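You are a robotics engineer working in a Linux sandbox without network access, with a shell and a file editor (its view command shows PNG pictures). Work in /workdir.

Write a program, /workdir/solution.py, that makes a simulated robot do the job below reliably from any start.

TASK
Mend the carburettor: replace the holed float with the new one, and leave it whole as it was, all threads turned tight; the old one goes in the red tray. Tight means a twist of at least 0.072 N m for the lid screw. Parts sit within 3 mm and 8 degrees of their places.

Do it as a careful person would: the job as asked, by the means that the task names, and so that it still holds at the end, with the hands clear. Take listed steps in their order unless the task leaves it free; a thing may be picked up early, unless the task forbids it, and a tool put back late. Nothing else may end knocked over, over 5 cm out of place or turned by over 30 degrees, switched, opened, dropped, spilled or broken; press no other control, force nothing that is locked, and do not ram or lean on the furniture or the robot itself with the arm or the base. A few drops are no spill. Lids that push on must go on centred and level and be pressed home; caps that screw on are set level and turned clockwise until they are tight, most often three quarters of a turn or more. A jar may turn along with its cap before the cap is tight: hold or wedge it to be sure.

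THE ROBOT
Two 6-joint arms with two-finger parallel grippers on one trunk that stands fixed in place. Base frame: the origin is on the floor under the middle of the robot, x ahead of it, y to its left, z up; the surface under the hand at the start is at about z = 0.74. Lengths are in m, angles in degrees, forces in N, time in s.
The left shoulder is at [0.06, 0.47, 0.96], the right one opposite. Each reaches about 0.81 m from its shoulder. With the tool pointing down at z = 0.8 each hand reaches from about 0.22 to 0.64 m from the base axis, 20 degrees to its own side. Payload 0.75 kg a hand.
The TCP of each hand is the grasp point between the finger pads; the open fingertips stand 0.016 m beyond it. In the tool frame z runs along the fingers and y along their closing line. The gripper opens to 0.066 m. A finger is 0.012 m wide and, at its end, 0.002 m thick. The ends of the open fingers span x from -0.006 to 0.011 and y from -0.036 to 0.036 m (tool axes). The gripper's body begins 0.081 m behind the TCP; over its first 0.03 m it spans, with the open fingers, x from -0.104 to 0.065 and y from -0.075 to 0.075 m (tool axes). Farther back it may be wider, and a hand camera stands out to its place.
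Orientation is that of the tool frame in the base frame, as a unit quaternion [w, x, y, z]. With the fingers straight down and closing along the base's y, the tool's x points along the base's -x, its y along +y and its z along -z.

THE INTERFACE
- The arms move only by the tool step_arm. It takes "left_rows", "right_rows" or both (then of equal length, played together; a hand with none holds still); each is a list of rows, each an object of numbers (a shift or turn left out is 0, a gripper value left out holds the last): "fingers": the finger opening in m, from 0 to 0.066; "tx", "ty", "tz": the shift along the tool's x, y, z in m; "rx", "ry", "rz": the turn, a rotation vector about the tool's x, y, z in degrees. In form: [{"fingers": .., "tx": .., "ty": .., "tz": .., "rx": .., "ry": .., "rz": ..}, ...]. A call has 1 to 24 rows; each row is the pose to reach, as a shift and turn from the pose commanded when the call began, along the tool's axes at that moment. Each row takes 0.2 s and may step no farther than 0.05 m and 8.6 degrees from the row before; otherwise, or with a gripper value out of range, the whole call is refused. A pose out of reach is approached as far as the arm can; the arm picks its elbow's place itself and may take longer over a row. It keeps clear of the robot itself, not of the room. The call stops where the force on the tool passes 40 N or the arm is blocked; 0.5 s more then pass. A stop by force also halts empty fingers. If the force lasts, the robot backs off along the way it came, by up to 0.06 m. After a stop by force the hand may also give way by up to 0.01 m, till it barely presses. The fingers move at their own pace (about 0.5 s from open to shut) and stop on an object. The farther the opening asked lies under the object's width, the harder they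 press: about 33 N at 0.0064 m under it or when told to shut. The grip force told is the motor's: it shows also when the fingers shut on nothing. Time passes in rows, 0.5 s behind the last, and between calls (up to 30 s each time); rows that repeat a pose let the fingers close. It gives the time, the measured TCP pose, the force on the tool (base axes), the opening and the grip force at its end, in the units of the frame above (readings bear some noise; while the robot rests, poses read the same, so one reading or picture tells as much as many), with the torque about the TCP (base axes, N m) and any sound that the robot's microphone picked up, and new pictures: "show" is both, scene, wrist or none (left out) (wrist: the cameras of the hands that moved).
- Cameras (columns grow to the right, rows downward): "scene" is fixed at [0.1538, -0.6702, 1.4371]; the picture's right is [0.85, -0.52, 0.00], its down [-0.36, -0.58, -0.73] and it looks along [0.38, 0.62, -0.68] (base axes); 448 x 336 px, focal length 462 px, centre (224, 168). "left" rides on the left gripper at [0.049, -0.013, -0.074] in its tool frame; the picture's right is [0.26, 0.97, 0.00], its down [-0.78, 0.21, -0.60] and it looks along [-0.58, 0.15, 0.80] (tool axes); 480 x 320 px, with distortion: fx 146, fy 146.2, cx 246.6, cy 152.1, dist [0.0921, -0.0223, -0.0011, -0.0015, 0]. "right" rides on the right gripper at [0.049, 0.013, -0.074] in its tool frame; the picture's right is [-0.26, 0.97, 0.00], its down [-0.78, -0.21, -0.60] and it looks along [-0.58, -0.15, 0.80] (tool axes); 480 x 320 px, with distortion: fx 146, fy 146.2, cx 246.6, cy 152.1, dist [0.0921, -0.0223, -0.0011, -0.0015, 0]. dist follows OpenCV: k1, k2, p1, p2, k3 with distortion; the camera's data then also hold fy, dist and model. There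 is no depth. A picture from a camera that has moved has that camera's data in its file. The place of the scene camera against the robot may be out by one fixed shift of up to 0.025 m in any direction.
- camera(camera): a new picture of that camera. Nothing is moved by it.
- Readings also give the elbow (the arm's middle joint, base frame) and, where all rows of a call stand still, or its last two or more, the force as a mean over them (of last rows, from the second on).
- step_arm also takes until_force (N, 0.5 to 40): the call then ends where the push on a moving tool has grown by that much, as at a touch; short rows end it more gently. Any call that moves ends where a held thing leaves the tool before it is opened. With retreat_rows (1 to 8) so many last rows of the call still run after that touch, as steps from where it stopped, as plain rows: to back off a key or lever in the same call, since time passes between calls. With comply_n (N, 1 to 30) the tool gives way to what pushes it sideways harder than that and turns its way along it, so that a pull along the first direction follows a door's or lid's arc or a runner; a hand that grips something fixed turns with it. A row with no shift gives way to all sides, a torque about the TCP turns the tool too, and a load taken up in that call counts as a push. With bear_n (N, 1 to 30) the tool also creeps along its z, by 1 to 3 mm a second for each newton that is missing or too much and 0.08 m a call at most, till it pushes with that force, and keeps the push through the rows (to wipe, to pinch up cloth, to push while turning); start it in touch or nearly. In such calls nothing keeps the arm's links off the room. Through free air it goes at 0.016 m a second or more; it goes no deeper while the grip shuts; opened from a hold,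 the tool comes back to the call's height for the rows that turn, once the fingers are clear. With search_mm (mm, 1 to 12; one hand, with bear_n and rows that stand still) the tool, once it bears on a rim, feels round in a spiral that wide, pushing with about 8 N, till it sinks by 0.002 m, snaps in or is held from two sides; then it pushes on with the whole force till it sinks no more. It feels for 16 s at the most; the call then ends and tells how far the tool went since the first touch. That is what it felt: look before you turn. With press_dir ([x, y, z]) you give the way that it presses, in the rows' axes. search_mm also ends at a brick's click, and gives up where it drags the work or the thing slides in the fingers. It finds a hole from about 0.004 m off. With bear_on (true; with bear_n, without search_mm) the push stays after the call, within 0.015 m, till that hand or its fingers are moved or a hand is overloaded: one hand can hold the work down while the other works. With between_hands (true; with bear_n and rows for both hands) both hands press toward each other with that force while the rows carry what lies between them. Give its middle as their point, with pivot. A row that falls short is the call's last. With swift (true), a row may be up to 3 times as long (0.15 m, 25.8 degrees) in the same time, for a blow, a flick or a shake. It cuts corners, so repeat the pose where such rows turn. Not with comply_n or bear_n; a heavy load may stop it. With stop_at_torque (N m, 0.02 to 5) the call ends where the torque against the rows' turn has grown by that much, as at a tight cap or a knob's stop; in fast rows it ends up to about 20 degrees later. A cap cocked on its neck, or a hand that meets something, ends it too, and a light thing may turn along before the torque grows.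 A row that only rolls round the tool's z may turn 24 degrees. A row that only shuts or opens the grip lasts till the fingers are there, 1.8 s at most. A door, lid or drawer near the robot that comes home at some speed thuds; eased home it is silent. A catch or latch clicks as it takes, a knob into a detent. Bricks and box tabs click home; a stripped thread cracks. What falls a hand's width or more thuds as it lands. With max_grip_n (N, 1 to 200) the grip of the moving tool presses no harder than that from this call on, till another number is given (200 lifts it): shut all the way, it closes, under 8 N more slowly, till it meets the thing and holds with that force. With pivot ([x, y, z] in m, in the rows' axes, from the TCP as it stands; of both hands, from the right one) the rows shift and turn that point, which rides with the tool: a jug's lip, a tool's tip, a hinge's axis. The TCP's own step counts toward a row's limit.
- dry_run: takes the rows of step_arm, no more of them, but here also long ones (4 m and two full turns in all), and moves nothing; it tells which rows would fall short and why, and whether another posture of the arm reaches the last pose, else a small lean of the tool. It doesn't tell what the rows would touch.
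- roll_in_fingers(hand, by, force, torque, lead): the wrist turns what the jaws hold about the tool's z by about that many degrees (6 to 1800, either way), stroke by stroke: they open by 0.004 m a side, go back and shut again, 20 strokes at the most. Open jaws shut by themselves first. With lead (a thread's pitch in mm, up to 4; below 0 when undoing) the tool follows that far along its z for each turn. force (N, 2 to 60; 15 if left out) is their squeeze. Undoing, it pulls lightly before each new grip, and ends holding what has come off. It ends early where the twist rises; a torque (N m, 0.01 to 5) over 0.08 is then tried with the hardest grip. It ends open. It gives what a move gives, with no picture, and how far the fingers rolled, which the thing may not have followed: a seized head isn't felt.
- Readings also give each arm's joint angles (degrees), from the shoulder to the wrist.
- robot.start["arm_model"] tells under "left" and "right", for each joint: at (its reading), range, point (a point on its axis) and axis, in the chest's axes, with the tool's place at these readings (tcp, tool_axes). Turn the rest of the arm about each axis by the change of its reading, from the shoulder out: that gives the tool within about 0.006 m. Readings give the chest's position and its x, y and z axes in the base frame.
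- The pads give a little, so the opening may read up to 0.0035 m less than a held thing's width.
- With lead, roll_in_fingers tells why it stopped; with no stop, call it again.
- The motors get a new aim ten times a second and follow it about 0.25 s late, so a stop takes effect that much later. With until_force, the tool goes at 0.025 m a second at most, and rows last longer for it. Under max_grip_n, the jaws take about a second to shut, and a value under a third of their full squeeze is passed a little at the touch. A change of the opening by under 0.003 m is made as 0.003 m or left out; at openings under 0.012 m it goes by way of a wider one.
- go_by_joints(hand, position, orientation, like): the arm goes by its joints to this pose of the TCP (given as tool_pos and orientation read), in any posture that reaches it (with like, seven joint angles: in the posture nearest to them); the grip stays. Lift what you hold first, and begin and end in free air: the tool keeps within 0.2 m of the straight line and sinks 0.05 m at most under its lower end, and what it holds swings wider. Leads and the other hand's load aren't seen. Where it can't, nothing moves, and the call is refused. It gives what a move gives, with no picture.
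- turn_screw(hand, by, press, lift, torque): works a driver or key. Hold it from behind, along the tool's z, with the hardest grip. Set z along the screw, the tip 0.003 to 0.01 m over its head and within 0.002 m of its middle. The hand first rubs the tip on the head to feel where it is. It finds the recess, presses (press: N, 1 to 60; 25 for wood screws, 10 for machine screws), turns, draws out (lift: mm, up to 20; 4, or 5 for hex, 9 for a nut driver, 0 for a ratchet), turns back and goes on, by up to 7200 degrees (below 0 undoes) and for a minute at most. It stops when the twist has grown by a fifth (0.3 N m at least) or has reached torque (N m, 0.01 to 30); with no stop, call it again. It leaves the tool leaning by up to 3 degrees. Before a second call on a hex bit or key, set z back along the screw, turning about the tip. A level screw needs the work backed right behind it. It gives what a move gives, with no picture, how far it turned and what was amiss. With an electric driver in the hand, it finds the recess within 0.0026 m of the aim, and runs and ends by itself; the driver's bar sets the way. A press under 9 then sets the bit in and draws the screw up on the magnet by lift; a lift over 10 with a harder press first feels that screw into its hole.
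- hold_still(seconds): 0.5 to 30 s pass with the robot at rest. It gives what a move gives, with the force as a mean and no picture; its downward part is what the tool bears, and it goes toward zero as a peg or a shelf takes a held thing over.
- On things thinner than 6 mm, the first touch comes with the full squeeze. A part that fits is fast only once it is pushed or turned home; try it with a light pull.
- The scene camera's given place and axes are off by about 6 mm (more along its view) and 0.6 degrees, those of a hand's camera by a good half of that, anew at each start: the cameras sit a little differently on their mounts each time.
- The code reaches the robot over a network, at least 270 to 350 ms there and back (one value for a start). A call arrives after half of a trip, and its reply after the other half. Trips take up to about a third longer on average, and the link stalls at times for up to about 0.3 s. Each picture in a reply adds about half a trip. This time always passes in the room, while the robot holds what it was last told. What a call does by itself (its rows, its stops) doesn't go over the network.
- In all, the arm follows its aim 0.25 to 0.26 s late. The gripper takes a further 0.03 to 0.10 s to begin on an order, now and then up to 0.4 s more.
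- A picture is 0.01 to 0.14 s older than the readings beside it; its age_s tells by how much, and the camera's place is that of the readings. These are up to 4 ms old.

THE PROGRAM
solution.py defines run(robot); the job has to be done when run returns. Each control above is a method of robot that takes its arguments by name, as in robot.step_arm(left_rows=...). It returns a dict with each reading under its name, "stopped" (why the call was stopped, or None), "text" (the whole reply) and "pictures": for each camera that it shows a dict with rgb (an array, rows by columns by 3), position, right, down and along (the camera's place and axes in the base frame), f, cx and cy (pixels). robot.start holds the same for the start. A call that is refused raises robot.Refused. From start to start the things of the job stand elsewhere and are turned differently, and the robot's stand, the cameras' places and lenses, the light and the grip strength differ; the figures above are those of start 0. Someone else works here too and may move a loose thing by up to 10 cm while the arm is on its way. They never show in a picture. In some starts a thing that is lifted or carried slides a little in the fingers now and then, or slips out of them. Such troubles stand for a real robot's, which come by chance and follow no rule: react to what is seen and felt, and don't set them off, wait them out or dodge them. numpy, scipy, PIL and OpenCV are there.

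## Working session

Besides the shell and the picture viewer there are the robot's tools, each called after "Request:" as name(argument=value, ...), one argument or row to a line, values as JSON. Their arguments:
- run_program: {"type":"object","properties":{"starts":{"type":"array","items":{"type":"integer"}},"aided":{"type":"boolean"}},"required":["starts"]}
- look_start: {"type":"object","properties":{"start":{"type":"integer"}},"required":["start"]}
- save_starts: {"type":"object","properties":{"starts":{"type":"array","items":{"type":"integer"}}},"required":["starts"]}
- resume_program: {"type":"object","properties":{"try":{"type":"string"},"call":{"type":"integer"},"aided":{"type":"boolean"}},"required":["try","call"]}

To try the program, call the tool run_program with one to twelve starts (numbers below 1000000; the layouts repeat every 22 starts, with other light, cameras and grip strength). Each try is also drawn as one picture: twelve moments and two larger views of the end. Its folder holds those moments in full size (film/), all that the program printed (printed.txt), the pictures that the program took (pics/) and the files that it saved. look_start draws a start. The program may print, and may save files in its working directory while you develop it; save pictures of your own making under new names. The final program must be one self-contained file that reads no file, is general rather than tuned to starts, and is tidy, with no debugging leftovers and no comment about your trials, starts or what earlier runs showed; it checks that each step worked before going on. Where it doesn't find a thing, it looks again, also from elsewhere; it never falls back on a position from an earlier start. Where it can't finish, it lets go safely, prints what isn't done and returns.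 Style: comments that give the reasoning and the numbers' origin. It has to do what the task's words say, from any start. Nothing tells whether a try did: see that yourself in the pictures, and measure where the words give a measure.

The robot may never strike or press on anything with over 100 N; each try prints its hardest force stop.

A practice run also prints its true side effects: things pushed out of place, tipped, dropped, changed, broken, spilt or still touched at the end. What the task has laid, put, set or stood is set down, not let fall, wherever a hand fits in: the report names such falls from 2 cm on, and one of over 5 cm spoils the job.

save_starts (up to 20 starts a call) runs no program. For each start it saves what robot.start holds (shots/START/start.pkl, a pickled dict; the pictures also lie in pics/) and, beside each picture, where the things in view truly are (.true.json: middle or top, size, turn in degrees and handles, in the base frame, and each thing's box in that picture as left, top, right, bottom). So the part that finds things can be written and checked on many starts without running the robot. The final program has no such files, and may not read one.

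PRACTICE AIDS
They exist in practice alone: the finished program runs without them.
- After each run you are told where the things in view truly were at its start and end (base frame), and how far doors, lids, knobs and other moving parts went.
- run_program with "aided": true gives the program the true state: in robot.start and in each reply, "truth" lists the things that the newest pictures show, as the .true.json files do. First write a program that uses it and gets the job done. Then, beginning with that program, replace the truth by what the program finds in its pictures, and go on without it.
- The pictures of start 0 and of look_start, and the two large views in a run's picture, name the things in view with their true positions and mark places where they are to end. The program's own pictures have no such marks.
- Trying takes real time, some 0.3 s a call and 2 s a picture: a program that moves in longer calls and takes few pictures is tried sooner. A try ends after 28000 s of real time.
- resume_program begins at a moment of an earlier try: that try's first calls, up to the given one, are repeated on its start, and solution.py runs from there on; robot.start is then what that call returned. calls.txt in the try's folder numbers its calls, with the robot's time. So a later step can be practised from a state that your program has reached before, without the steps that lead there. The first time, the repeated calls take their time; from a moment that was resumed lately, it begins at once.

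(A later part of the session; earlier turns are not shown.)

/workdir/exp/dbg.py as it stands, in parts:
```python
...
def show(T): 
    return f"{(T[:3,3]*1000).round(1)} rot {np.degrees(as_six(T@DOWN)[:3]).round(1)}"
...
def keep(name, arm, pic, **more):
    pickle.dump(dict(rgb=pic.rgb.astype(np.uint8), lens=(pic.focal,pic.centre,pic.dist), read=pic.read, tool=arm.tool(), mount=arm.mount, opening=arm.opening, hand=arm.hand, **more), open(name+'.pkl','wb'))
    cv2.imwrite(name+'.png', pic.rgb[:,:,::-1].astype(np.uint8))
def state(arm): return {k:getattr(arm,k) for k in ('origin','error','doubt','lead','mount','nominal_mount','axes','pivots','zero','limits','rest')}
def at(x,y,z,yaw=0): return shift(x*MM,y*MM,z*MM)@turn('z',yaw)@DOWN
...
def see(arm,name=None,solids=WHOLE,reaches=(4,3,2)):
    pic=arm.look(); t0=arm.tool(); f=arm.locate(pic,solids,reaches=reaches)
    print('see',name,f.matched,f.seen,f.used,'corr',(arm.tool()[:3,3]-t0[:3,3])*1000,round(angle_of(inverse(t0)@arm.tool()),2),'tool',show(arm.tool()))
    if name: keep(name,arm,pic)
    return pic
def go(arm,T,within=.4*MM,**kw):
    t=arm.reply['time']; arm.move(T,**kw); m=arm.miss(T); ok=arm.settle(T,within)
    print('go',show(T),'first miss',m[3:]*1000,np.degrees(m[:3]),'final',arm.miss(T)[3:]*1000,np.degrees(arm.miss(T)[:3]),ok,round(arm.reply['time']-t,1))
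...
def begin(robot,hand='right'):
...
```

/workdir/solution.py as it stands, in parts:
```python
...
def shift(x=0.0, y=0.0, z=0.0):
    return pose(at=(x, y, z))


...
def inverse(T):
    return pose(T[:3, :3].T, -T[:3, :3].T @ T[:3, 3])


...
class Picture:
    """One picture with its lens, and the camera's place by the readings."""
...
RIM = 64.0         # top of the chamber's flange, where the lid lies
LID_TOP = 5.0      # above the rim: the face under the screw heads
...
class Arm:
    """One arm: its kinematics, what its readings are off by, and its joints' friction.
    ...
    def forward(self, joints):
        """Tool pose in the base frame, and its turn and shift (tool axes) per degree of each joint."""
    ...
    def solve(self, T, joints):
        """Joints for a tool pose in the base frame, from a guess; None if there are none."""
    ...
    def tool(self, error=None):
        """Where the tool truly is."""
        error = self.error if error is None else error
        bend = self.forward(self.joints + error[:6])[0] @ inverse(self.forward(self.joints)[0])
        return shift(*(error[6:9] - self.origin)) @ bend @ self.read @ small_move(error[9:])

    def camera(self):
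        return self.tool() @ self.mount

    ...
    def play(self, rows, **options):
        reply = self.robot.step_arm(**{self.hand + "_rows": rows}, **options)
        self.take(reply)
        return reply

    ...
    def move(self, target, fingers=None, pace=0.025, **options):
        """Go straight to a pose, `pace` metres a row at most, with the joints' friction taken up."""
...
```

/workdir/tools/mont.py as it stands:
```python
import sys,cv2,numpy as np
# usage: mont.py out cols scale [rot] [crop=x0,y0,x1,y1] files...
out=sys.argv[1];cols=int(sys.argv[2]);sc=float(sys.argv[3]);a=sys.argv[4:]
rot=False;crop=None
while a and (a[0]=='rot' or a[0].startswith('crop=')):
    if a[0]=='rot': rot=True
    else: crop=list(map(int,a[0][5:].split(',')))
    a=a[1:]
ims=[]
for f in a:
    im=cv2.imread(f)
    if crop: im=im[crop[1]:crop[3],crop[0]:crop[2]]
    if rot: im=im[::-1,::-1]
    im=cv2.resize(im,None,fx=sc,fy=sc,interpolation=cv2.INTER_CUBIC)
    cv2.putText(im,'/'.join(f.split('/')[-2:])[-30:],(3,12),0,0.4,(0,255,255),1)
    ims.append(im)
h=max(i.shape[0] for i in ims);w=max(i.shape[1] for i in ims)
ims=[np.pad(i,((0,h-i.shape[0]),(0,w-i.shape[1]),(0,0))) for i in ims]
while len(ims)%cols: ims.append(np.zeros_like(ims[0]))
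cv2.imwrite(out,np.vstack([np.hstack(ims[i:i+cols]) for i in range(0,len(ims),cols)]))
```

```bash
cd /workdir && cat src/c_models.py src/d_arm.py exp/dbg.py exp/e4.py
```

```text
# -------------------------------------------------------------------- models
# Sizes in mm, measured by fitting these shapes to close pictures from many sides.
# The work frame has its origin on the bench under the middle of the float
# chamber, x toward the brass cap, y along the lid's two screws and z up.

RIM = 64.0         # top of the chamber's flange, where the lid lies
LID_TOP = 5.0      # above the rim: the face under the screw heads
BOSS_TOP = 25.0    # above the rim: the boss that the lid is lifted by
SCREW_Y = 31.0     # the screws stand this far to either side
HEAD_HEIGHT = 4.0


def diamond(radius, ear, low, high):
    return np.vstack([drum(radius, low, high)] + [drum(ear, low, high, 0, y, 16) for y in (-SCREW_Y, SCREW_Y)])


def pipe(*stations):
    """Part of the air passage, along y, from (radius, y) stations."""
    return np.vstack([ring(r, y, 52, 46, 16)[:, [0, 2, 1]] for r, y in stations])


BODY = [
    Solid(box((-36, 81), (-51.9, 61.2), (0, 4.7)), "blue"),
    *[Solid(drum(5.9, 4.7, 8.8, x, y, 12), "grey") for x in (-25.5, 15.6) for y in (-41.5, 51)],
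    Solid(box((32.8, 71.8), (42.5, 51.4), (4.7, 64)), "blue"),
    Solid(drum(15, 4.7, 26), "blue", outline=False),
    Solid(drum(23.2, 25.4, 53), "grey"),
    Solid(diamond(23.5, 6.7, 53, RIM), "grey"),
    Solid(drum(14.8, 80.1, 86.8, 52.1, -0.3), "brass"),
    Solid(drum(2.8, 86, 99, 52, 0, 8), "brass", outline=False),
    Solid(drum(12.5, 45, 81, 52, 0, 16), "grey", outline=False),
    Solid(pipe((15.5, 42), (15.5, -25))),
    Solid(pipe((15.5, -22), (21, -44))),
    Solid(box((15, 45), (-9, 9), (30, 52))),
]

# The lid's frame lies in its under face.
LID = [
    Solid(diamond(23.5, 7, 0, LID_TOP), "grey"),
    Solid(drum(11.5, LID_TOP, BOSS_TOP), "grey"),
    Solid(drum(3.5, BOSS_TOP, 36, sides=16), "brass", outline=False),
]
SEAT = shift(z=RIM * MM)


def screw_head(side, lift=0.0):
    """A screw's head in the lid's frame."""
    low, y = LID_TOP + lift, side * SCREW_Y
    return Solid(np.vstack([drum(4.2, low, low + 2.8, 0, y, 16), ring(3, low + 5, 0, y, 16)]), "brass")


def moved(solids, T):
    return [Solid(apply(T, s.points) / MM, s.colour, s.outline) for s in solids]


# A finger in the tool's frame, with its pad in the plane y = 0.
TIP = 16 * MM  # the fingertips stand this far beyond the TCP
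FINGER_EDGES = MM * np.array([
    [(7.9, 3.2, 13.1), (14.1, 13.0, -11.0)],    # along its back
    [(6.5, 0.2, 16.0), (0.9, 0.1, 15.8)],       # across its tip
    [(-1.9, 0.2, 13.8), (-16.0, 4.1, -26.0)],   # along its pad, far from the camera
])
FINGER_HULLS = [
    np.vstack([box((-2, 9.5), (-1, 3), (17,)), box((-16, 17), (2, 18), (-20,))]),
    np.vstack([box((-16, 17), (2, 18), (-20,)), box((-24, 26), (5, 45), (-42,)), box((25,), (4, 45), (-25,))]),
    box((-30, 26), (4, 45), (-42, -80)),
]
FINGERS = {side: [Solid(hull * (1, side, 1)) for hull in FINGER_HULLS] for side in (-1, 1)}


def finger_outline(picture, mount, opening):
    """Points along the fingers' straight edges (tool frame), with their outward normals in the picture."""
    points, normals = [], []
    to_camera = inverse(mount)
    for side in (-1, 1):
        for (a, b), count, outward in zip(FINGER_EDGES, (14, 4, 20), (-side, -side, side)):
            line = (np.linspace(a, b, count) + (0, opening / 2, 0)) * (1, side, 1)
            along = unit(np.gradient(picture.project(apply(to_camera, line)), axis=0))
            points.append(line)
            normals.append(along[:, ::-1] * (-1, 1) * (side if count == 4 else outward))
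    return np.vstack(points), np.vstack(normals)


def fit_mount(nominal, shots):
    """Find the camera's true place on the hand from (picture, opening) shots of the fingers.

    The fingers are darker than nearly everything behind them. Returns the mount
    and the share of their outline that was matched.
    """
    def mount_of(values):
        return shift(*values[3:]) @ nominal @ small_move(np.r_[values[:3], 0, 0, 0])

    # A mount is off by up to about 10 mm, too far to match edges at once: try a grid first.
    steps = np.arange(-12, 12.1, 1.5) * MM
    grid = np.stack(np.meshgrid(steps, steps, steps), -1).reshape(-1, 3)
    score = -(grid ** 2).sum(1) / (12 * MM) ** 2
    for picture, opening in shots:
        points, normals = finger_outline(picture, nominal, opening)
        pixels = picture.project(apply(inverse(nominal), points[None] - grid[:, None]))
        light = cv2.GaussianBlur(np.log(picture.rgb.mean(2) + 15), (0, 0), 1.0)
        rise = picture.sample(pixels + 2 * normals, light) - picture.sample(pixels - 2 * normals, light)
        score += np.clip(rise, -0.1, 0.4).sum(1)
    values = np.r_[0, 0, 0, grid[np.argmax(score)]]

    prior = np.diag(1 / np.array([np.radians(0.3)] * 3 + [4 * MM] * 3) ** 2)
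    for reach in (4, 3, 2, 2):
        matches = []
        for picture, opening in shots:
            points, normals = finger_outline(picture, mount_of(values), opening)
            pixels = picture.project(apply(inverse(mount_of(values)), points))
            offsets = np.arange(-reach - 1.5, reach + 1.51, 0.5)
            light = picture.profiles(pixels, normals, offsets).mean(2)
            rise = light[:, 4:] - light[:, :-4]
            index = np.argmax(rise[:, 1:-1], 1) + 1
            edges = pixels + normals * (offsets[index + 2] + peak_offsets(rise, index, 0.5))[:, None]
            found = picture.shows(pixels) & (rise.max(1) > 6)
            matches.append((picture, points[found], edges[found], normals[found]))

        def misses(v):
            to_camera = inverse(mount_of(v))
            return np.concatenate([((picture.project(apply(to_camera, points)) - edges) * normals).sum(1)
                                   for picture, points, edges, normals in matches])

        values, _, _ = robust_steps(misses, values, prior, reach / 8)
    return mount_of(values), (np.abs(misses(values)) < 0.7).sum() / (len(shots) * len(points))


# ----------------------------------------------------------------------- arms

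DOWN = pose(np.diag([-1.0, 1.0, -1.0]))  # fingers down, closing along y, camera on the robot's side
OPEN = 0.066
BENCH_HEIGHT = 0.74


class Failure(Exception):
    """A step of the job that could not be done."""


class Arm:
    """One arm: its kinematics, what its readings are off by, and its joints' friction.

    All poses given to it and by it are true poses of the tool in the work frame.
    """

    JOINTS = [0, 1, 3, 4, 5, 6]  # the third of the seven listed joints is fixed
    # A joint stays put until its aim leads it by this many degrees (seen in 1 mm steps to and fro).
    DEAD_BAND = np.array([0.33, 0.68, 0.52, 0.10, 0.12, 0.05])
    # What the readings are off by: six joint offsets (degrees), a shift, and a
    # small turn and shift of the tool that holds only nearby.
    NEARBY = np.array([np.radians(0.2)] * 3 + [0.5 * MM] * 3)
    DOUBT = np.r_[1.0, 1.0, 1.0, 2.5, 2.5, 2.5, [12 * MM] * 3, NEARBY]

    def __init__(self, robot, hand):
        self.robot, self.hand = robot, hand
        model = robot.start["arm_model"][hand]
        chest = pose(np.array(robot.start["chest axes"], float).T, robot.start["chest position"])
        self.axes = unit(np.array(model["axis"])[self.JOINTS] @ chest[:3, :3].T)
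        self.pivots = apply(chest, np.array(model["point"])[self.JOINTS])
        self.zero = np.array(model["at"])[self.JOINTS]
        self.limits = np.array(model["range"])[self.JOINTS]
        u, _, vt = np.linalg.svd(np.array(model["tool_axes"]).T)
        self.rest = chest @ pose(u @ vt, model["tcp"])
        self.origin = np.array([0.0, 0.0, BENCH_HEIGHT])  # of the work frame, in the base frame
        self.error = np.zeros(15)
        self.doubt = np.diag(self.DOUBT ** 2)
        self.lead = np.zeros(6)  # of each joint's aim over the joint
        self.read = None
        self.take(robot.start)
        self.mount = inverse(self.read) @ Picture(robot.start["pictures"][hand]).read
        self.nominal_mount = self.mount

    # -- kinematics

    def forward(self, joints):
        """Tool pose in the base frame, and its turn and shift (tool axes) per degree of each joint."""
        turns = Rotation.from_rotvec(self.axes * np.radians(joints - self.zero)[:, None]).as_matrix()
        T, axes, pivots = np.eye(4), [], []
        for rot, axis, pivot in zip(turns, self.axes, self.pivots):
            axes.append(T[:3, :3] @ axis)
            pivots.append(apply(T, pivot))
            T = T @ pose(rot, pivot - rot @ pivot)
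        T = T @ self.rest
        slopes = np.c_[axes @ T[:3, :3], np.cross(axes, T[:3, 3] - pivots) @ T[:3, :3]]
        return T, np.radians(slopes.T)

    def solve(self, T, joints):
        """Joints for a tool pose in the base frame, from a guess; None if there are none."""
        weight = np.array([0.2] * 3 + [1.0] * 3)
        for _ in range(40):
            here, slopes = self.forward(joints)
            miss, slopes = as_six(inverse(here) @ T) * weight, slopes * weight[:, None]
            if np.linalg.norm(miss) < 2e-5:
                return joints
            step = np.linalg.solve(slopes.T @ slopes + 1e-9 * np.eye(6), slopes.T @ miss)
            joints = joints + step * min(1.0, 20 / np.abs(step).max())
            joints[2] = max(joints[2], self.limits[2, 0])  # the elbow stays bent upward
        return None

    def posture(self, target):
        """Joints for a target, or None unless they are well within their ranges."""
        goal = shift(*(self.origin - self.error[6:9])) @ target
        bearing = goal[:2, 3] - self.pivots[0, :2]
        waist = np.degrees(np.arctan2(bearing[1], bearing[0]))
        roll = wrap(waist - yaw_of(target @ DOWN))
        sense = np.sign(self.axes[0, 2])  # the left arm counts these two joints the other way round
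        joints = self.solve(goal, np.array([sense * waist, 40, 60, 0, 80, sense * roll]))
        if joints is None:
            return None
        joints = joints - self.error[:6]
        # A nearly straight elbow can hardly be steered, and the robot stops it at about 12 degrees.
        low, high = self.limits[:, 0] + (3, 3, 16, 3, 3, 4), self.limits[:, 1] - (3, 3, 3, 3, 3, 4)
        return joints if np.all((joints > low) & (joints < high)) else None

    # -- readings

    def take(self, reply):
        before = self.read
        w, x, y, z = reply[self.hand + "_orientation"]
        self.read = pose(Rotation.from_quat([x, y, z, w]).as_matrix(), reply[self.hand + "_tool_pos"])
        self.joints = np.array(reply[self.hand + "_joint angles"], float)[self.JOINTS]
        self.opening = reply[self.hand + "_gripper_width"]
        self.grip = reply[self.hand + "_grasp_force"]
        self.force = np.array(reply.get(self.hand + "_mean force", reply[self.hand + "_ft_force"]), float)
        self.reply = reply
        if before is not None:
            # The part of the error that holds only nearby fades over some 6 cm or 60 degrees.
            way = inverse(before) @ self.read
            kept = np.exp(-np.linalg.norm(way[:3, 3]) / 0.06 - angle_of(way) / 60 - 0.05)
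            fade = np.r_[np.ones(9), np.full(6, kept)]
            self.error = self.error * fade
            self.doubt = self.doubt * np.outer(fade, fade) + np.diag((1 - fade ** 2) * self.DOUBT ** 2)

    def tool(self, error=None):
        """Where the tool truly is."""
        error = self.error if error is None else error
        bend = self.forward(self.joints + error[:6])[0] @ inverse(self.forward(self.joints)[0])
        return shift(*(error[6:9] - self.origin)) @ bend @ self.read @ small_move(error[9:])

    def camera(self):
        return self.tool() @ self.mount

    def fingers(self):
        """The fingers as solids in the camera's frame."""
        return [(solid, inverse(self.mount) @ shift(y=side * self.opening / 2))
                for side, solids in FINGERS.items() for solid in solids]

    def look(self):
        data = self.robot.camera(camera=self.hand)["pictures"][self.hand]
        return Picture(data)

    def locate(self, picture, solids, others=(), reaches=(4, 3, 2)):
        """Learn the tool's true pose from a picture of solids that stand in the work frame."""
        tool = self.tool()
        slopes = np.array([as_six(inverse(tool) @ self.tool(self.error + 1e-6 * e)) / 1e-6
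                           for e in np.eye(15)]).T
        fit = fit_model(picture, solids, lambda v: inverse(tool @ small_move(v) @ self.mount),
                        slopes @ self.doubt @ slopes.T, self.fingers() + list(others), reaches)
        if fit.matched >= 25 and fit.share >= 0.6:
            self.doubt = np.linalg.inv(np.linalg.inv(self.doubt) + slopes.T @ fit.information @ slopes)
            self.error = self.error + self.doubt @ slopes.T @ (fit.pull + fit.information @ fit.values)
            fit.used = True
        else:
            fit.used = False
        return fit

    # -- moves

    def play(self, rows, **options):
        reply = self.robot.step_arm(**{self.hand + "_rows": rows}, **options)
        self.take(reply)
        return reply

    def set_fingers(self, opening, rows=3, **options):
        return self.play([{"fingers": float(np.clip(opening, 0, OPEN))}] * rows, **options)

    def drive(self, path, leads, fingers=None, **options):
        """Play joint changes `path`, with each joint's aim led by `leads`."""
        joints, before = self.joints, self.read
        aim = inverse(self.forward(joints + self.lead)[0])
        rows = []
        for change, lead in zip(path, leads):
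            six = as_six(aim @ self.forward(joints + change + lead)[0])
            row = dict(zip(("rx", "ry", "rz", "tx", "ty", "tz"), map(float, np.r_[np.degrees(six[:3]), six[3:]])))
            if fingers is not None:
                row["fingers"] = float(fingers)
            rows.append(row)
        reply = self.play(rows, **options)
        if reply["stopped"]:
            self.lead = np.array(leads[-1], float)
        else:
            gone = self.solve(self.forward(joints)[0] @ inverse(before) @ self.read, self.joints)
            gone = (self.joints if gone is None else gone) - joints
            self.lead = np.clip(path[-1] + leads[-1] - gone, -self.DEAD_BAND, self.DEAD_BAND)
        return reply

    def move(self, target, fingers=None, pace=0.025, **options):
        """Go straight to a pose, `pace` metres a row at most, with the joints' friction taken up."""
        here = self.tool()
        way = as_six(inverse(here) @ target)
        length = max(np.linalg.norm(way[3:]) / pace, np.degrees(np.linalg.norm(way[:3])) / 6.5)
        if length > 18:
            reply = self.move(here @ small_move(way / 2), fingers, pace, **options)
            return reply if reply["stopped"] else self.move(target, fingers, pace, **options)
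        # The last rows are short, or the arm would slide on past its aim.
        steps = np.r_[np.ones(int(np.ceil(length))), 0.5, 0.2]
        first = self.joints + self.error[:6]
        start, joints = self.forward(first)[0], [first]
        for share in np.cumsum(steps) / steps.sum():
            joints.append(self.solve(start @ small_move(way * share), joints[-1]))
            if joints[-1] is None:
                raise Failure(f"the {self.hand} hand cannot reach that far")
        path = np.array(joints) - first
        pushes = np.diff(path, axis=0) / (steps / steps.sum())[:, None]
        leads = self.DEAD_BAND * np.clip(pushes / 0.05, -1, 1)
        return self.drive(path, np.vstack([leads[:1], leads]), fingers, **options)

    def miss(self, target):
        """Turn and shift from the tool to a target, in the tool's axes."""
        return as_six(inverse(self.tool()) @ target)

    def settle(self, target, within=0.4 * MM, degrees=1.0, tries=8):
        """Creep up on a nearby pose. The wrist has little friction, so it does the finest part."""
        weight = np.array([within / np.radians(degrees)] * 3 + [1.0] * 3) / within
        for _ in range(tries):
            miss = self.miss(target) * weight
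            if np.linalg.norm(miss[3:]) < 1 and np.linalg.norm(miss[:3]) < 1:
                return True
            slopes = self.forward(self.joints)[1] * weight[:, None]
            options = []
            for heavy in np.ndindex(2, 2, 2):
                used = slopes * np.r_[heavy, 1, 1, 1]
                change = np.linalg.solve(used.T @ used + 0.01 * np.eye(6), used.T @ miss)
                options.append((np.sum((miss - used @ change) ** 2) + 0.2 * sum(heavy), change))
            change = min(options, key=lambda option: option[0])[1]
            lead = self.DEAD_BAND * np.clip(change / 0.02, -1, 1)
            self.drive([change * 0, change * 0.6, change], [lead] * 3)
        return False


import pickle
np.set_printoptions(precision=2, suppress=True, linewidth=200)
def show(T): 
    return f"{(T[:3,3]*1000).round(1)} rot {np.degrees(as_six(T@DOWN)[:3]).round(1)}"
def truth(r, name):
    return [t for t in r.get('truth',[]) if t['name']==name and 'centre' in t]
def keep(name, arm, pic, **more):
    pickle.dump(dict(rgb=pic.rgb.astype(np.uint8), lens=(pic.focal,pic.centre,pic.dist), read=pic.read, tool=arm.tool(), mount=arm.mount, opening=arm.opening, hand=arm.hand, **more), open(name+'.pkl','wb'))
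    cv2.imwrite(name+'.png', pic.rgb[:,:,::-1].astype(np.uint8))
def state(arm): return {k:getattr(arm,k) for k in ('origin','error','doubt','lead','mount','nominal_mount','axes','pivots','zero','limits','rest')}
def at(x,y,z,yaw=0): return shift(x*MM,y*MM,z*MM)@turn('z',yaw)@DOWN
def calibrate(arm):
    shots=[]
    for w in (0.02,0.042,OPEN):
        arm.set_fingers(w,4); shots.append((arm.look(),arm.opening))
    arm.mount,q=fit_mount(arm.nominal_mount,shots)
    print('mount',(arm.mount[:3,3]-arm.nominal_mount[:3,3])*1000,q)
WHOLE=BODY+moved(LID+[screw_head(-1),screw_head(1)],SEAT)
def see(arm,name=None,solids=WHOLE,reaches=(4,3,2)):
    pic=arm.look(); t0=arm.tool(); f=arm.locate(pic,solids,reaches=reaches)
    print('see',name,f.matched,f.seen,f.used,'corr',(arm.tool()[:3,3]-t0[:3,3])*1000,round(angle_of(inverse(t0)@arm.tool()),2),'tool',show(arm.tool()))
    if name: keep(name,arm,pic)
    return pic
def go(arm,T,within=.4*MM,**kw):
    t=arm.reply['time']; arm.move(T,**kw); m=arm.miss(T); ok=arm.settle(T,within)
    print('go',show(T),'first miss',m[3:]*1000,np.degrees(m[:3]),'final',arm.miss(T)[3:]*1000,np.degrees(arm.miss(T)[:3]),ok,round(arm.reply['time']-t,1))
def brief(r): return ' | '.join(l for l in r['text'].split('\n') if not any(k in l for k in ('chest','elbow','joint','left_' if BRIEF[0]=='right' else 'right_')))
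BRIEF=['right']
def begin(robot,hand='right'):
    BRIEF[0]=hand
    arms={h:Arm(robot,h) for h in ('left','right')}
    c=np.array(truth(robot.start,'float chamber lid')[0]['centre'])
    for a in arms.values(): a.origin=np.r_[c[:2],.74]
    A=arms[hand]; B=arms['left' if hand=='right' else 'right']; sg=1 if hand=='right' else -1
    B.move(shift(*(np.array([.25,.38*sg,1.0])-B.origin))@DOWN)
    A.move(at(-60,-20*sg,170)); calibrate(A)
    A.move(at(-20,0,150)); see(A,'c0',reaches=(16,12,8,5,3,2))
    A.move(at(-20,0,135,40)); see(A,'c1')
    return A,B
def run(robot):
    A,B=begin(robot)
    tipz=RIM+LID_TOP+16
    A.move(at(0,-31,135,90),fingers=.03); see(A,'c2')
    T=lambda h,yaw=90: at(0,-31,tipz+h,yaw)@shift(x=-0.002)
    go(A,T(20),fingers=.018); see(A,'c3')
    go(A,T(8)); see(A,'c4')
    go(A,T(4)); see(A,'c5')
    go(A,T(1.2)); see(A,'c6')
    print(brief(A.set_fingers(0,5))); see(A,'c7')
    for k in range(3):
        r=robot.roll_in_fingers(hand='right',by=-90,force=40,lead=-0.7); A.take(r); print(brief(r)); see(A,f'd{k}')
    pickle.dump(state(A),open('state.pkl','wb'))
```

```bash
cd /workdir && python - <<'E'
import re
s=open('src/c_models.py').read()
s=s.replace("[(7.9, 3.2, 13.1), (14.1, 13.0, -11.0)]","[(9.1, 3.2, 13.1), (14.1, 13.0, -11.0)]")
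s=s.replace("(-side, -side, side)):","(-side, side, side)):").replace("(side if count == 4 else outward)","outward")
open('src/c_models.py','w').write(s)
E
cat tools/tmount.py; python tools/tmount.py; cat src/*.py exp/dbg.py exp/e4.py > solution.py
```

```text
from core import *
import time
MD=load('/workdir/tools/fing1.pkl')[1]
class R: pass
for s,h in ((1,'right'),(2,'left'),(6,'right'),(12,'right')):
    r=R(); r.start=load(f'/workdir/shots/{s}/start.pkl'); a=Arm(r,h); t=time.time()
    sh=[(Picture(load(f'/workdir/runs/004_start{s}/fing{w}.pkl')['pic']),w/1000) for w in (20,35,66)]
    m,q=fit_mount(a.nominal_mount,sh); print(s,m[:3,3]*1000,np.degrees(as_six(inverse(a.nominal_mount)@m)[:3]),q,MD[f's{s}{h[0]}'][3:]*1000+[48.6,12.5*(1 if h=='right' else -1),-74.1],time.time()-t)
    print(a.joints,a.posture(a.tool()))
1 [ 46.87   11.868 -73.515] [ 0.091  0.294 -0.142] 0.868421052631579 [ 46.78   11.751 -72.834] 0.14834880828857422
[41.2  9.8 81.3  0.1 90.3 40.9] [41.212  9.707 81.408  0.102 90.212 40.839]
2 [ 52.496 -14.377 -78.852] [-0.006  0.042 -0.013] 0.9166666666666666 [ 52.491 -14.362 -78.853] 0.10805439949035645
[39.   1.4 86.2  0.  93.8 38.9] [38.924  1.323 86.256  0.054 93.765 38.881]
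6 [ 50.381  11.942 -83.97 ] [-0.001 -0.068  0.157] 0.8859649122807017 [ 50.376  11.895 -84.011] 0.10257434844970703
[28.2  0.4 91.7  0.  89.3 28. ] [28.138  0.356 91.717  0.06  89.251 27.977]
12 [ 46.062  10.674 -76.245] [-0.169 -0.191 -0.162] 0.9166666666666666 [ 46.062  10.637 -76.302] 0.1004023551940918
[50.3  7.7 80.7  0.1 92.8 50. ] [50.33   7.791 80.64  -0.005 92.907 49.939]
```

Request:
run_program(
  starts=[0],
  aided=true,
)

```text
start 0: the program ran to its end; ended at 152 s after 55 calls; force stops 0; side effects: none; picture: runs/006_start0/film.png
truly, at the start (base frame, m): new float middle [0.333, -0.094, 0.766], turned -22.0 degrees; float chamber lid middle [0.433, -0.14, 0.821], turned -90.0 degrees; lid screw middle [0.433, -0.171, 0.806], turned -90.0 degrees; red tray top [0.479, 0.005, 0.744], turned -81.0 degrees; red tray middle [0.479, 0.005, 0.751], turned 99.0 degrees; cross screwdriver middle [0.312, -0.281, 0.755], turned 67.0 degrees; screw block middle [0.494, -0.257, 0.746], turned -110.0 degrees; carburettor leaflet middle [0.652, -0.156, 0.873], turned -89.0 degrees; finned head middle [0.348, -0.5, 0.755], turned -90.0 degrees; new barrel middle [0.506, -0.515, 0.778], turned -90.0 degrees
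truly, at the end (base frame, m): new float middle [0.333, -0.094, 0.766], turned -22.0 degrees; float chamber lid middle [0.433, -0.14, 0.821], turned -90.0 degrees; lid screw middle [0.433, -0.171, 0.807], turned 9.0 degrees; red tray top [0.479, 0.005, 0.744], turned -81.0 degrees; screw block middle [0.494, -0.257, 0.746], turned -110.0 degrees; cross screwdriver middle [0.312, -0.281, 0.755], turned 67.0 degrees; carburettor leaflet middle [0.652, -0.156, 0.873], turned -89.0 degrees; red tray middle [0.479, 0.005, 0.751], turned 99.0 degrees; new barrel middle [0.506, -0.515, 0.778], turned -90.0 degrees
1 125 True corr [-0.24 -0.07 -0.2 ] 0.16 tool [  0.1 -29.8 104.6] rot [-0.1  0.  90.2]
go [  0. -29.  93.] rot [ 0.  0. 90.] first miss [-1.   -0.09  0.5 ] [ 0.11  0.1  -0.06] final [-0.62 -0.93 -0.71] [ 0.07 -0.08  0.01] False 13.5
see c4 99 115 True corr [-0.72 -0.37 -0.27] 0.17 tool [ -1.7 -30.   92. ] rot [-0.   0.3 90.1]
go [  0. -29.  89.] rot [ 0.  0. 90.] first miss [-0.36  0.6   0.61] [-0.22  0.1   0.1 ] final [ 0.21 -0.23  0.2 ] [-0.07  0.27 -0.07] True 3.6
see c5 111 122 True corr [ 0.19  0.53 -0.07] 0.02 tool [ -0.  -28.3  89.1] rot [ 0.2 -0.3 89.9]
go [  0.  -29.   86.2] rot [ 0.  0. 90.] first miss [ 0.36  0.6  -0.3 ] [-0.01  0.2  -0.02] final [ 1.48  0.2  -0.08] [0.   0.46 0.21] False 13.5
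see c6 111 125 True corr [ 0.02 -0.07 -0.17] 0.07 tool [  0.2 -27.6  86. ] rot [ 0.4 -0.3 90.2]
time: 69.6 | right_tool_pos: [0.4365, -0.1708, 0.8242] | right_orientation: [0.021, 0.709, -0.704, 0.036] | right_ft_force: [-0.8, -0.9, -0.1] | right_mean force: [-0.25, -0.63, -0.16] | right_wrist_torque: [0.08, -0.13, -0.06] | right_gripper_width: 0.008 | right_grasp_force: 32.9
see c7 96 101 True corr [ 0.01  0.04 -0.02] 0.02 tool [ -0.2 -27.5  86.1] rot [ 0.5 -0.2 90.2]
time: 77.2 | right_tool_pos: [0.4341, -0.1738, 0.8242] | right_orientation: [0.043, 0.999, 0.002, 0.006] | right_ft_force: [-1.2, -0.5, -0.3] | right_mean force: [-0.71, 0.07, 0.3] | right_wrist_torque: [-0.07, 0.02, -0.02] | right_gripper_width: 0.015 | right_grasp_force: 0.1 | fingers rolled: -90.0 | strokes: 2
see d0 217 233 True corr [-0.32  0.38 -0.94] 0.24 tool [ -2.7 -30.2  85.3] rot [  -1.4    0.4 -180. ]
time: 148.4 | right_tool_pos: [0.4444, -0.1944, 0.817] | right_orientation: [0.028, 0.941, -0.338, 0.025] | right_ft_force: [0.2, 0.2, 1.3] | right_mean force: [0.57, 0.16, 1.18] | right_wrist_torque: [-0.04, 0.09, 0.04] | right_gripper_width: 0.0 | right_grasp_force: 23.5 | fingers rolled: -2.0 | strokes: 2 | stopped: the grip shut on nothing
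see d1 57 61 True corr [-0.91 -0.69 -0.15] 0.21 tool [  8.  -52.   78.7] rot [ -0.2  -1.3 140.1]
time: 151.3 | right_tool_pos: [0.4444, -0.1944, 0.817] | right_orientation: [0.028, 0.941, -0.338, 0.025] | right_ft_force: [0.3, 0.7, 2.0] | right_mean force: [0.6, 0.32, 1.37] | right_wrist_torque: [-0.02, 0.05, 0.03] | right_gripper_width: 0.0 | right_grasp_force: 23.6 | fingers rolled: 0.0 | strokes: 0 | stopped: the jaws are shut, and hold nothing
see d2 57 61 True corr [-0.05 -0.02 -0.05] 0.04 tool [  8.  -52.   78.6] rot [ -0.2  -1.3 140.1]
```

```bash
cd /workdir && cat runs/006_start0/printed.txt | head -12; cat runs/006_start0/calls.txt | tail -14 | cut -c1-220; cd runs/006_start0 && python ../../tools/mont.py ../../view/m.png 3 1.3 c4.png c6.png c7.png d0.png d1.png d2.png; ls
```

```text
mount [ 1.    3.45 -0.22] 0.9122807017543859
see c0 162 175 True corr [-3.92  4.68  4.81] 5.28 tool [-23.3   4.  151.8] rot [ 4.7  1.6 -0.1]
see c1 179 188 True corr [-0.41 -0.27 -0.96] 0.66 tool [-20.2   0.2 129.1] rot [ 0.3  0.8 40.2]
see c2 117 128 True corr [-0.72 -0.57 -0.7 ] 0.1 tool [ -0.5 -33.  128.7] rot [-0.2  0.9 90. ]
go [  0. -29. 105.] rot [ 0.  0. 90.] first miss [-0.08  0.75  0.32] [-0.03  0.03  0.27] final [-0.71  0.34 -0.18] [-0.22 -0.14  0.17] False 13.5
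see c3 111 125 True corr [-0.24 -0.07 -0.2 ] 0.16 tool [  0.1 -29.8 104.6] rot [-0.1  0.  90.2]
go [  0. -29.  93.] rot [ 0.  0. 90.] first miss [-1.   -0.09  0.5 ] [ 0.11  0.1  -0.06] final [-0.62 -0.93 -0.71] [ 0.07 -0.08  0.01] False 13.5
see c4 99 115 True corr [-0.72 -0.37 -0.27] 0.17 tool [ -1.7 -30.   92. ] rot [-0.   0.3 90.1]
go [  0. -29.  89.] rot [ 0.  0. 90.] first miss [-0.36  0.6   0.61] [-0.22  0.1   0.1 ] final [ 0.21 -0.23  0.2 ] [-0.07  0.27 -0.07] True 3.6
see c5 111 122 True corr [ 0.19  0.53 -0.07] 0.02 tool [ -0.  -28.3  89.1] rot [ 0.2 -0.3 89.9]
go [  0.  -29.   86.2] rot [ 0.  0. 90.] first miss [ 0.36  0.6  -0.3 ] [-0.01  0.2  -0.02] final [ 1.48  0.2  -0.08] [0.   0.46 0.21] False 13.5
see c6 111 125 True corr [ 0.02 -0.07 -0.17] 0.07 tool [  0.2 -27.6  86. ] rot [ 0.4 -0.3 90.2]
42 61.4 s step_arm
43 62.8 s step_arm
44 64.2 s step_arm
45 65.6 s step_arm
46 67.0 s step_arm
47 67.3 s camera
48 69.6 s step_arm
49 69.8 s camera
50 77.2 s roll_in_fingers
51 77.5 s camera
52 148.4 s roll_in_fingers
53 148.8 s camera
54 151.3 s roll_in_fingers
55 151.7 s camera
c0.pkl
c0.png
c1.pkl
c1.png
c2.pkl
c2.png
c3.pkl
c3.png
c4.pkl
c4.png
c5.pkl
c5.png
c6.pkl
c6.png
c7.pkl
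c7.png
calls.txt
d0.pkl
d0.png
d1.pkl
d1.png
d2.pkl
d2.png
film
film.png
pics
printed.txt
solution.py
state.pkl
```

View /workdir/view/m.png

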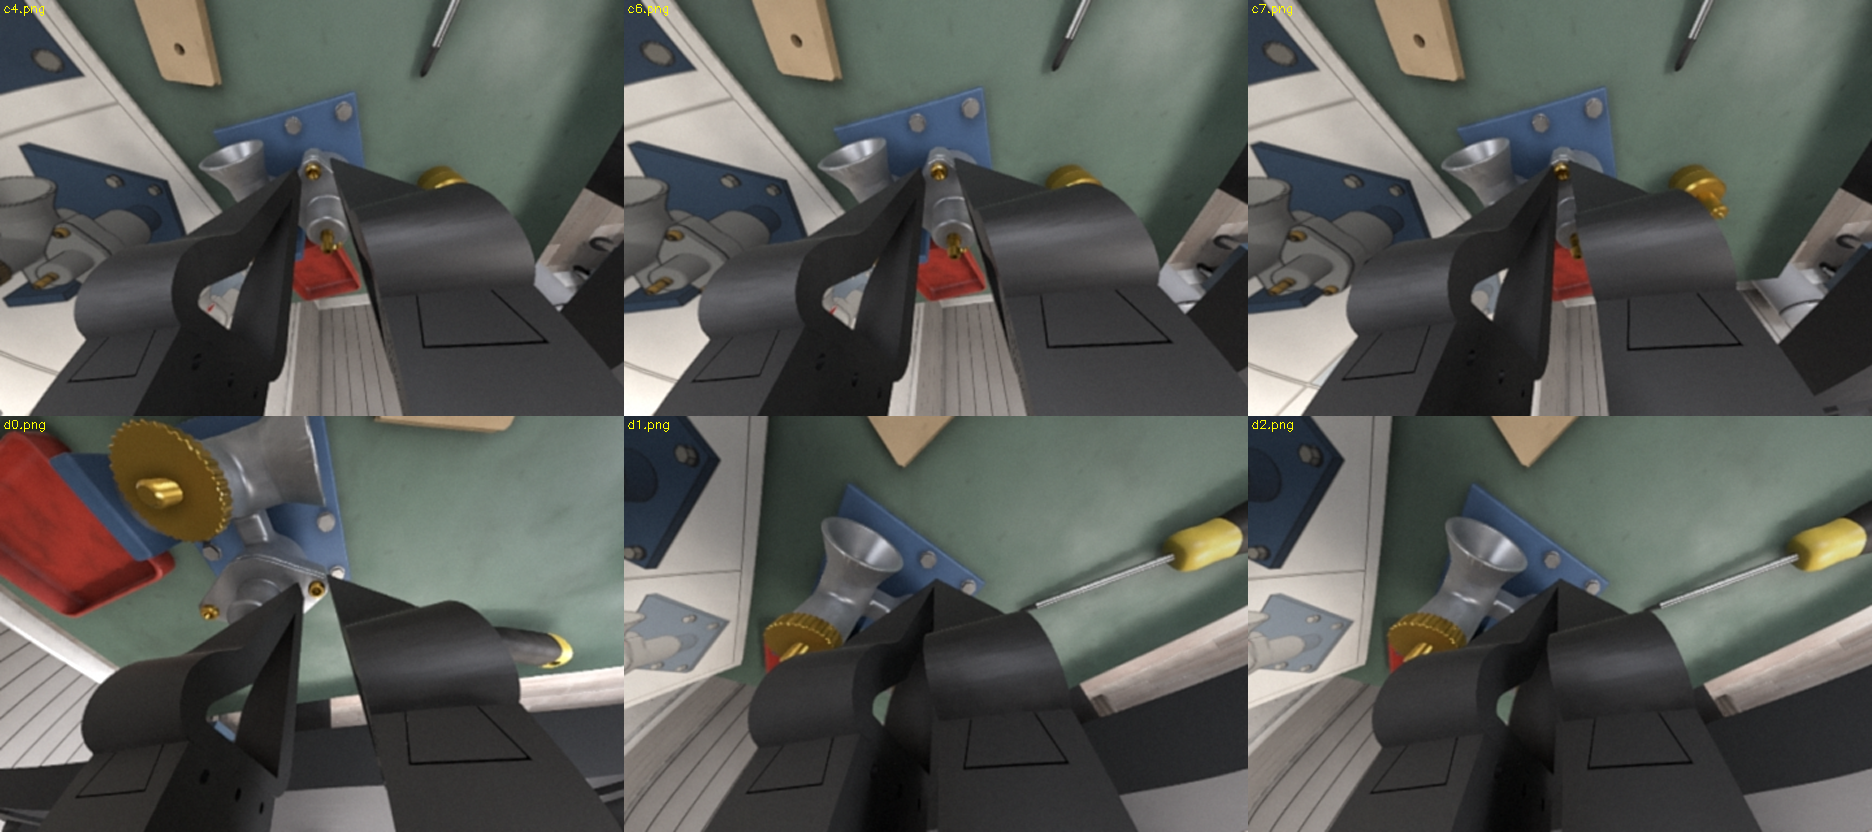

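```bash
cd /workdir && cat >> exp/dbg.py <<'E'
LOG=[]
_drive=Arm.drive
def drive_log(self,path,leads,fingers=None,**o):
    j,b,l=self.joints,self.read,self.lead.copy()
    r=_drive(self,path,leads,fingers,**o)
    g=self.solve(self.forward(j)[0]@inverse(b)@self.read,self.joints)
    LOG.append(dict(hand=self.hand,n=len(path),j=j,want=np.array(path[-1]),aim=path[-1]+leads[-1]-l,gone=(g if g is not None else self.joints)-j,lead0=l,lead1=self.lead.copy()))
    return r
Arm.drive=drive_log
def screws(r): return [(t['name'],np.round(t.get('centre',t.get('middle',[0]*3)),4).tolist(),t.get('yaw',t.get('turn'))) for t in r.get('truth',[]) if 'screw' in t['name'] and 'lid' in t['name']]
E
cat > exp/e5.py <<'E'
def run(robot):
    A,B=begin(robot)
    tipz=RIM+LID_TOP+16
    A.move(at(0,-31,135,90),fingers=.03); see(A,'c2')
    T=lambda h,yaw=90: at(0,-31,tipz+h,yaw)@shift(x=-0.001)
    go(A,T(20),fingers=.018); see(A,'c3')
    go(A,T(8)); see(A,'c4')
    go(A,T(4)); see(A,'c5')
    go(A,T(1.2)); see(A,'c6')
    pickle.dump(LOG,open('log.pkl','wb'))
    A.play([{'rz':22.5},{'rz':45},{'rz':45}])
    for k in range(16):
        r=A.play([{'fingers':0}]*2,max_grip_n=25); w=A.opening; tq0=r['right_wrist_torque'][2]
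        r=A.play([{'rz':-a} for a in (15,30,45,60,75,90,90,90)]); 
        print(k,'w',w,A.opening,'F',A.force,'tq',tq0,r['right_wrist_torque'][2],show(A.tool()),r['stopped'],r['time'])
        A.play([{'fingers':.016}]*2)
        A.play([{'rz':a} for a in (22.5,45,67.5,90,90)])
        if k%2==1:
            r=robot.camera(camera='right'); print([t for t in r['truth'] if t['name']=='lid screw'])
            keep(f'd{k}',A,Picture(r['pictures']['right']))
    pickle.dump(state(A),open('state.pkl','wb'))
E
cat src/*.py exp/dbg.py exp/e5.py > solution.py
```

```text
(no output)
```

Request:
run_program(
  starts=[0],
  aided=true,
)

```text
start 0: the program ran to its end; ended at 182 s after 116 calls; force stops 0; side effects: none; picture: runs/007_start0/film.png
truly, at the start (base frame, m): new float middle [0.333, -0.094, 0.766], turned -22.0 degrees; float chamber lid middle [0.433, -0.14, 0.821], turned -90.0 degrees; lid screw middle [0.433, -0.171, 0.806], turned -90.0 degrees; red tray top [0.479, 0.005, 0.744], turned -81.0 degrees; red tray middle [0.479, 0.005, 0.751], turned 99.0 degrees; cross screwdriver middle [0.312, -0.281, 0.755], turned 67.0 degrees; screw block middle [0.494, -0.257, 0.746], turned -110.0 degrees; carburettor leaflet middle [0.652, -0.156, 0.873], turned -89.0 degrees; finned head middle [0.348, -0.5, 0.755], turned -90.0 degrees; new barrel middle [0.506, -0.515, 0.778], turned -90.0 degrees
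truly, at the end (base frame, m): new float middle [0.333, -0.094, 0.766], turned -22.0 degrees; float chamber lid middle [0.433, -0.14, 0.821], turned -90.0 degrees; lid screw middle [0.433, -0.171, 0.81], turned -111.0 degrees; red tray top [0.479, 0.005, 0.744], turned -81.0 degrees; screw block middle [0.494, -0.257, 0.746], turned -110.0 degrees; cross screwdriver middle [0.312, -0.281, 0.755], turned 67.0 degrees; red tray middle [0.479, 0.005, 0.751], turned 99.0 degrees; carburettor leaflet middle [0.652, -0.156, 0.873], turned -89.0 degrees; new barrel middle [0.506, -0.515, 0.778], turned -90.0 degrees
.008 0.008 F [-2.2  -0.8   5.03] tq -0.01 -0.08 [ -1.1 -29.6  86.8] rot [ -0.1   0.2 134.8] None 82.6
3 w 0.008 0.008 F [-0.15  0.93  5.18] tq 0.01 -0.11 [ -0.  -30.7  86.6] rot [ -0.3   0.3 134.6] None 89.8
[{'name': 'lid screw', 'centre': [0.433, -0.171, 0.807], 'size': [0.009, 0.009, 0.015], 'yaw': -99.0, 'tilt': 0, 'foot_top_z': [0.8, 0.815]}]
4 w 0.008 0.008 F [-2.32 -1.03  5.18] tq 0.0 -0.1 [ -0.2 -30.4  86.8] rot [ -0.3   0.3 134.7] None 97.5
5 w 0.008 0.008 F [-2.56 -1.35  4.57] tq 0.04 -0.07 [ -0.3 -30.4  87.1] rot [ -0.1   0.2 134.6] None 104.8
[{'name': 'lid screw', 'centre': [0.433, -0.171, 0.808], 'size': [0.009, 0.009, 0.015], 'yaw': 80.0, 'tilt': 0, 'foot_top_z': [0.8, 0.815]}]
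6 w 0.008 0.008 F [-3.13 -1.82  4.55] tq -0.01 -0.14 [ -0.7 -29.9  86.9] rot [ -0.3   0.4 134.4] None 112.7
7 w 0.008 0.008 F [-1.19 -0.21  4.61] tq 0.06 -0.07 [ -0.1 -30.5  87.1] rot [ -0.3   0.3 134.6] None 119.8
[{'name': 'lid screw', 'centre': [0.433, -0.171, 0.808], 'size': [0.009, 0.009, 0.015], 'yaw': -102.0, 'tilt': 0, 'foot_top_z': [0.801, 0.816]}]
8 w 0.008 0.008 F [-2.29 -1.05  3.96] tq -0.03 -0.06 [ -0.9 -29.9  87.2] rot [ -0.    0.2 134.9] None 127.3
9 w 0.008 0.008 F [-1.15 -0.13  5.08] tq 0.03 -0.07 [ -0.4 -30.   87.2] rot [ -0.1   0.3 134.9] None 134.4
[{'name': 'lid screw', 'centre': [0.433, -0.171, 0.808], 'size': [0.009, 0.009, 0.015], 'yaw': 78.0, 'tilt': 0, 'foot_top_z': [0.801, 0.816]}]
10 w 0.008 0.008 F [-2.66 -1.32  3.84] tq 0.09 -0.07 [ -0.3 -30.3  87.3] rot [  0.    0.2 134.8] None 142.1
11 w 0.008 0.008 F [-4.16 -2.34  5.5 ] tq 0.01 -0.03 [ -0.5 -30.1  87.3] rot [ -0.1   0.2 134.9] None 149.4
[{'name': 'lid screw', 'centre': [0.433, -0.171, 0.809], 'size': [0.009, 0.009, 0.015], 'yaw': -104.0, 'tilt': 0, 'foot_top_z': [0.801, 0.816]}]
12 w 0.008 0.008 F [-2.73 -1.47  4.78] tq 0.03 -0.04 [ -1.  -29.6  87.3] rot [ -0.1   0.2 134.9] None 156.8
13 w 0.008 0.008 F [-2.38 -1.37  5.27] tq 0.1 -0.02 [ -1.1 -29.6  87.5] rot [ -0.1   0.3 134.8] None 163.8
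[{'name': 'lid screw', 'centre': [0.433, -0.171, 0.809], 'size': [0.009, 0.009, 0.015], 'yaw': 73.0, 'tilt': 0, 'foot_top_z': [0.802, 0.817]}]
14 w 0.008 0.008 F [-3.18 -1.52  5.75] tq -0.02 -0.04 [ -1.  -29.3  87.6] rot [ -0.1   0.3 134.9] None 171.5
15 w 0.008 0.008 F [-1.5  -0.02  4.29] tq -0.07 -0.1 [ -0.3 -30.3  87.6] rot [  0.    0.2 134.8] None 178.6
[{'name': 'lid screw', 'centre': [0.433, -0.171, 0.81], 'size': [0.009, 0.009, 0.015], 'yaw': -111.0, 'tilt': 0, 'foot_top_z': [0.802, 0.817]}]
```

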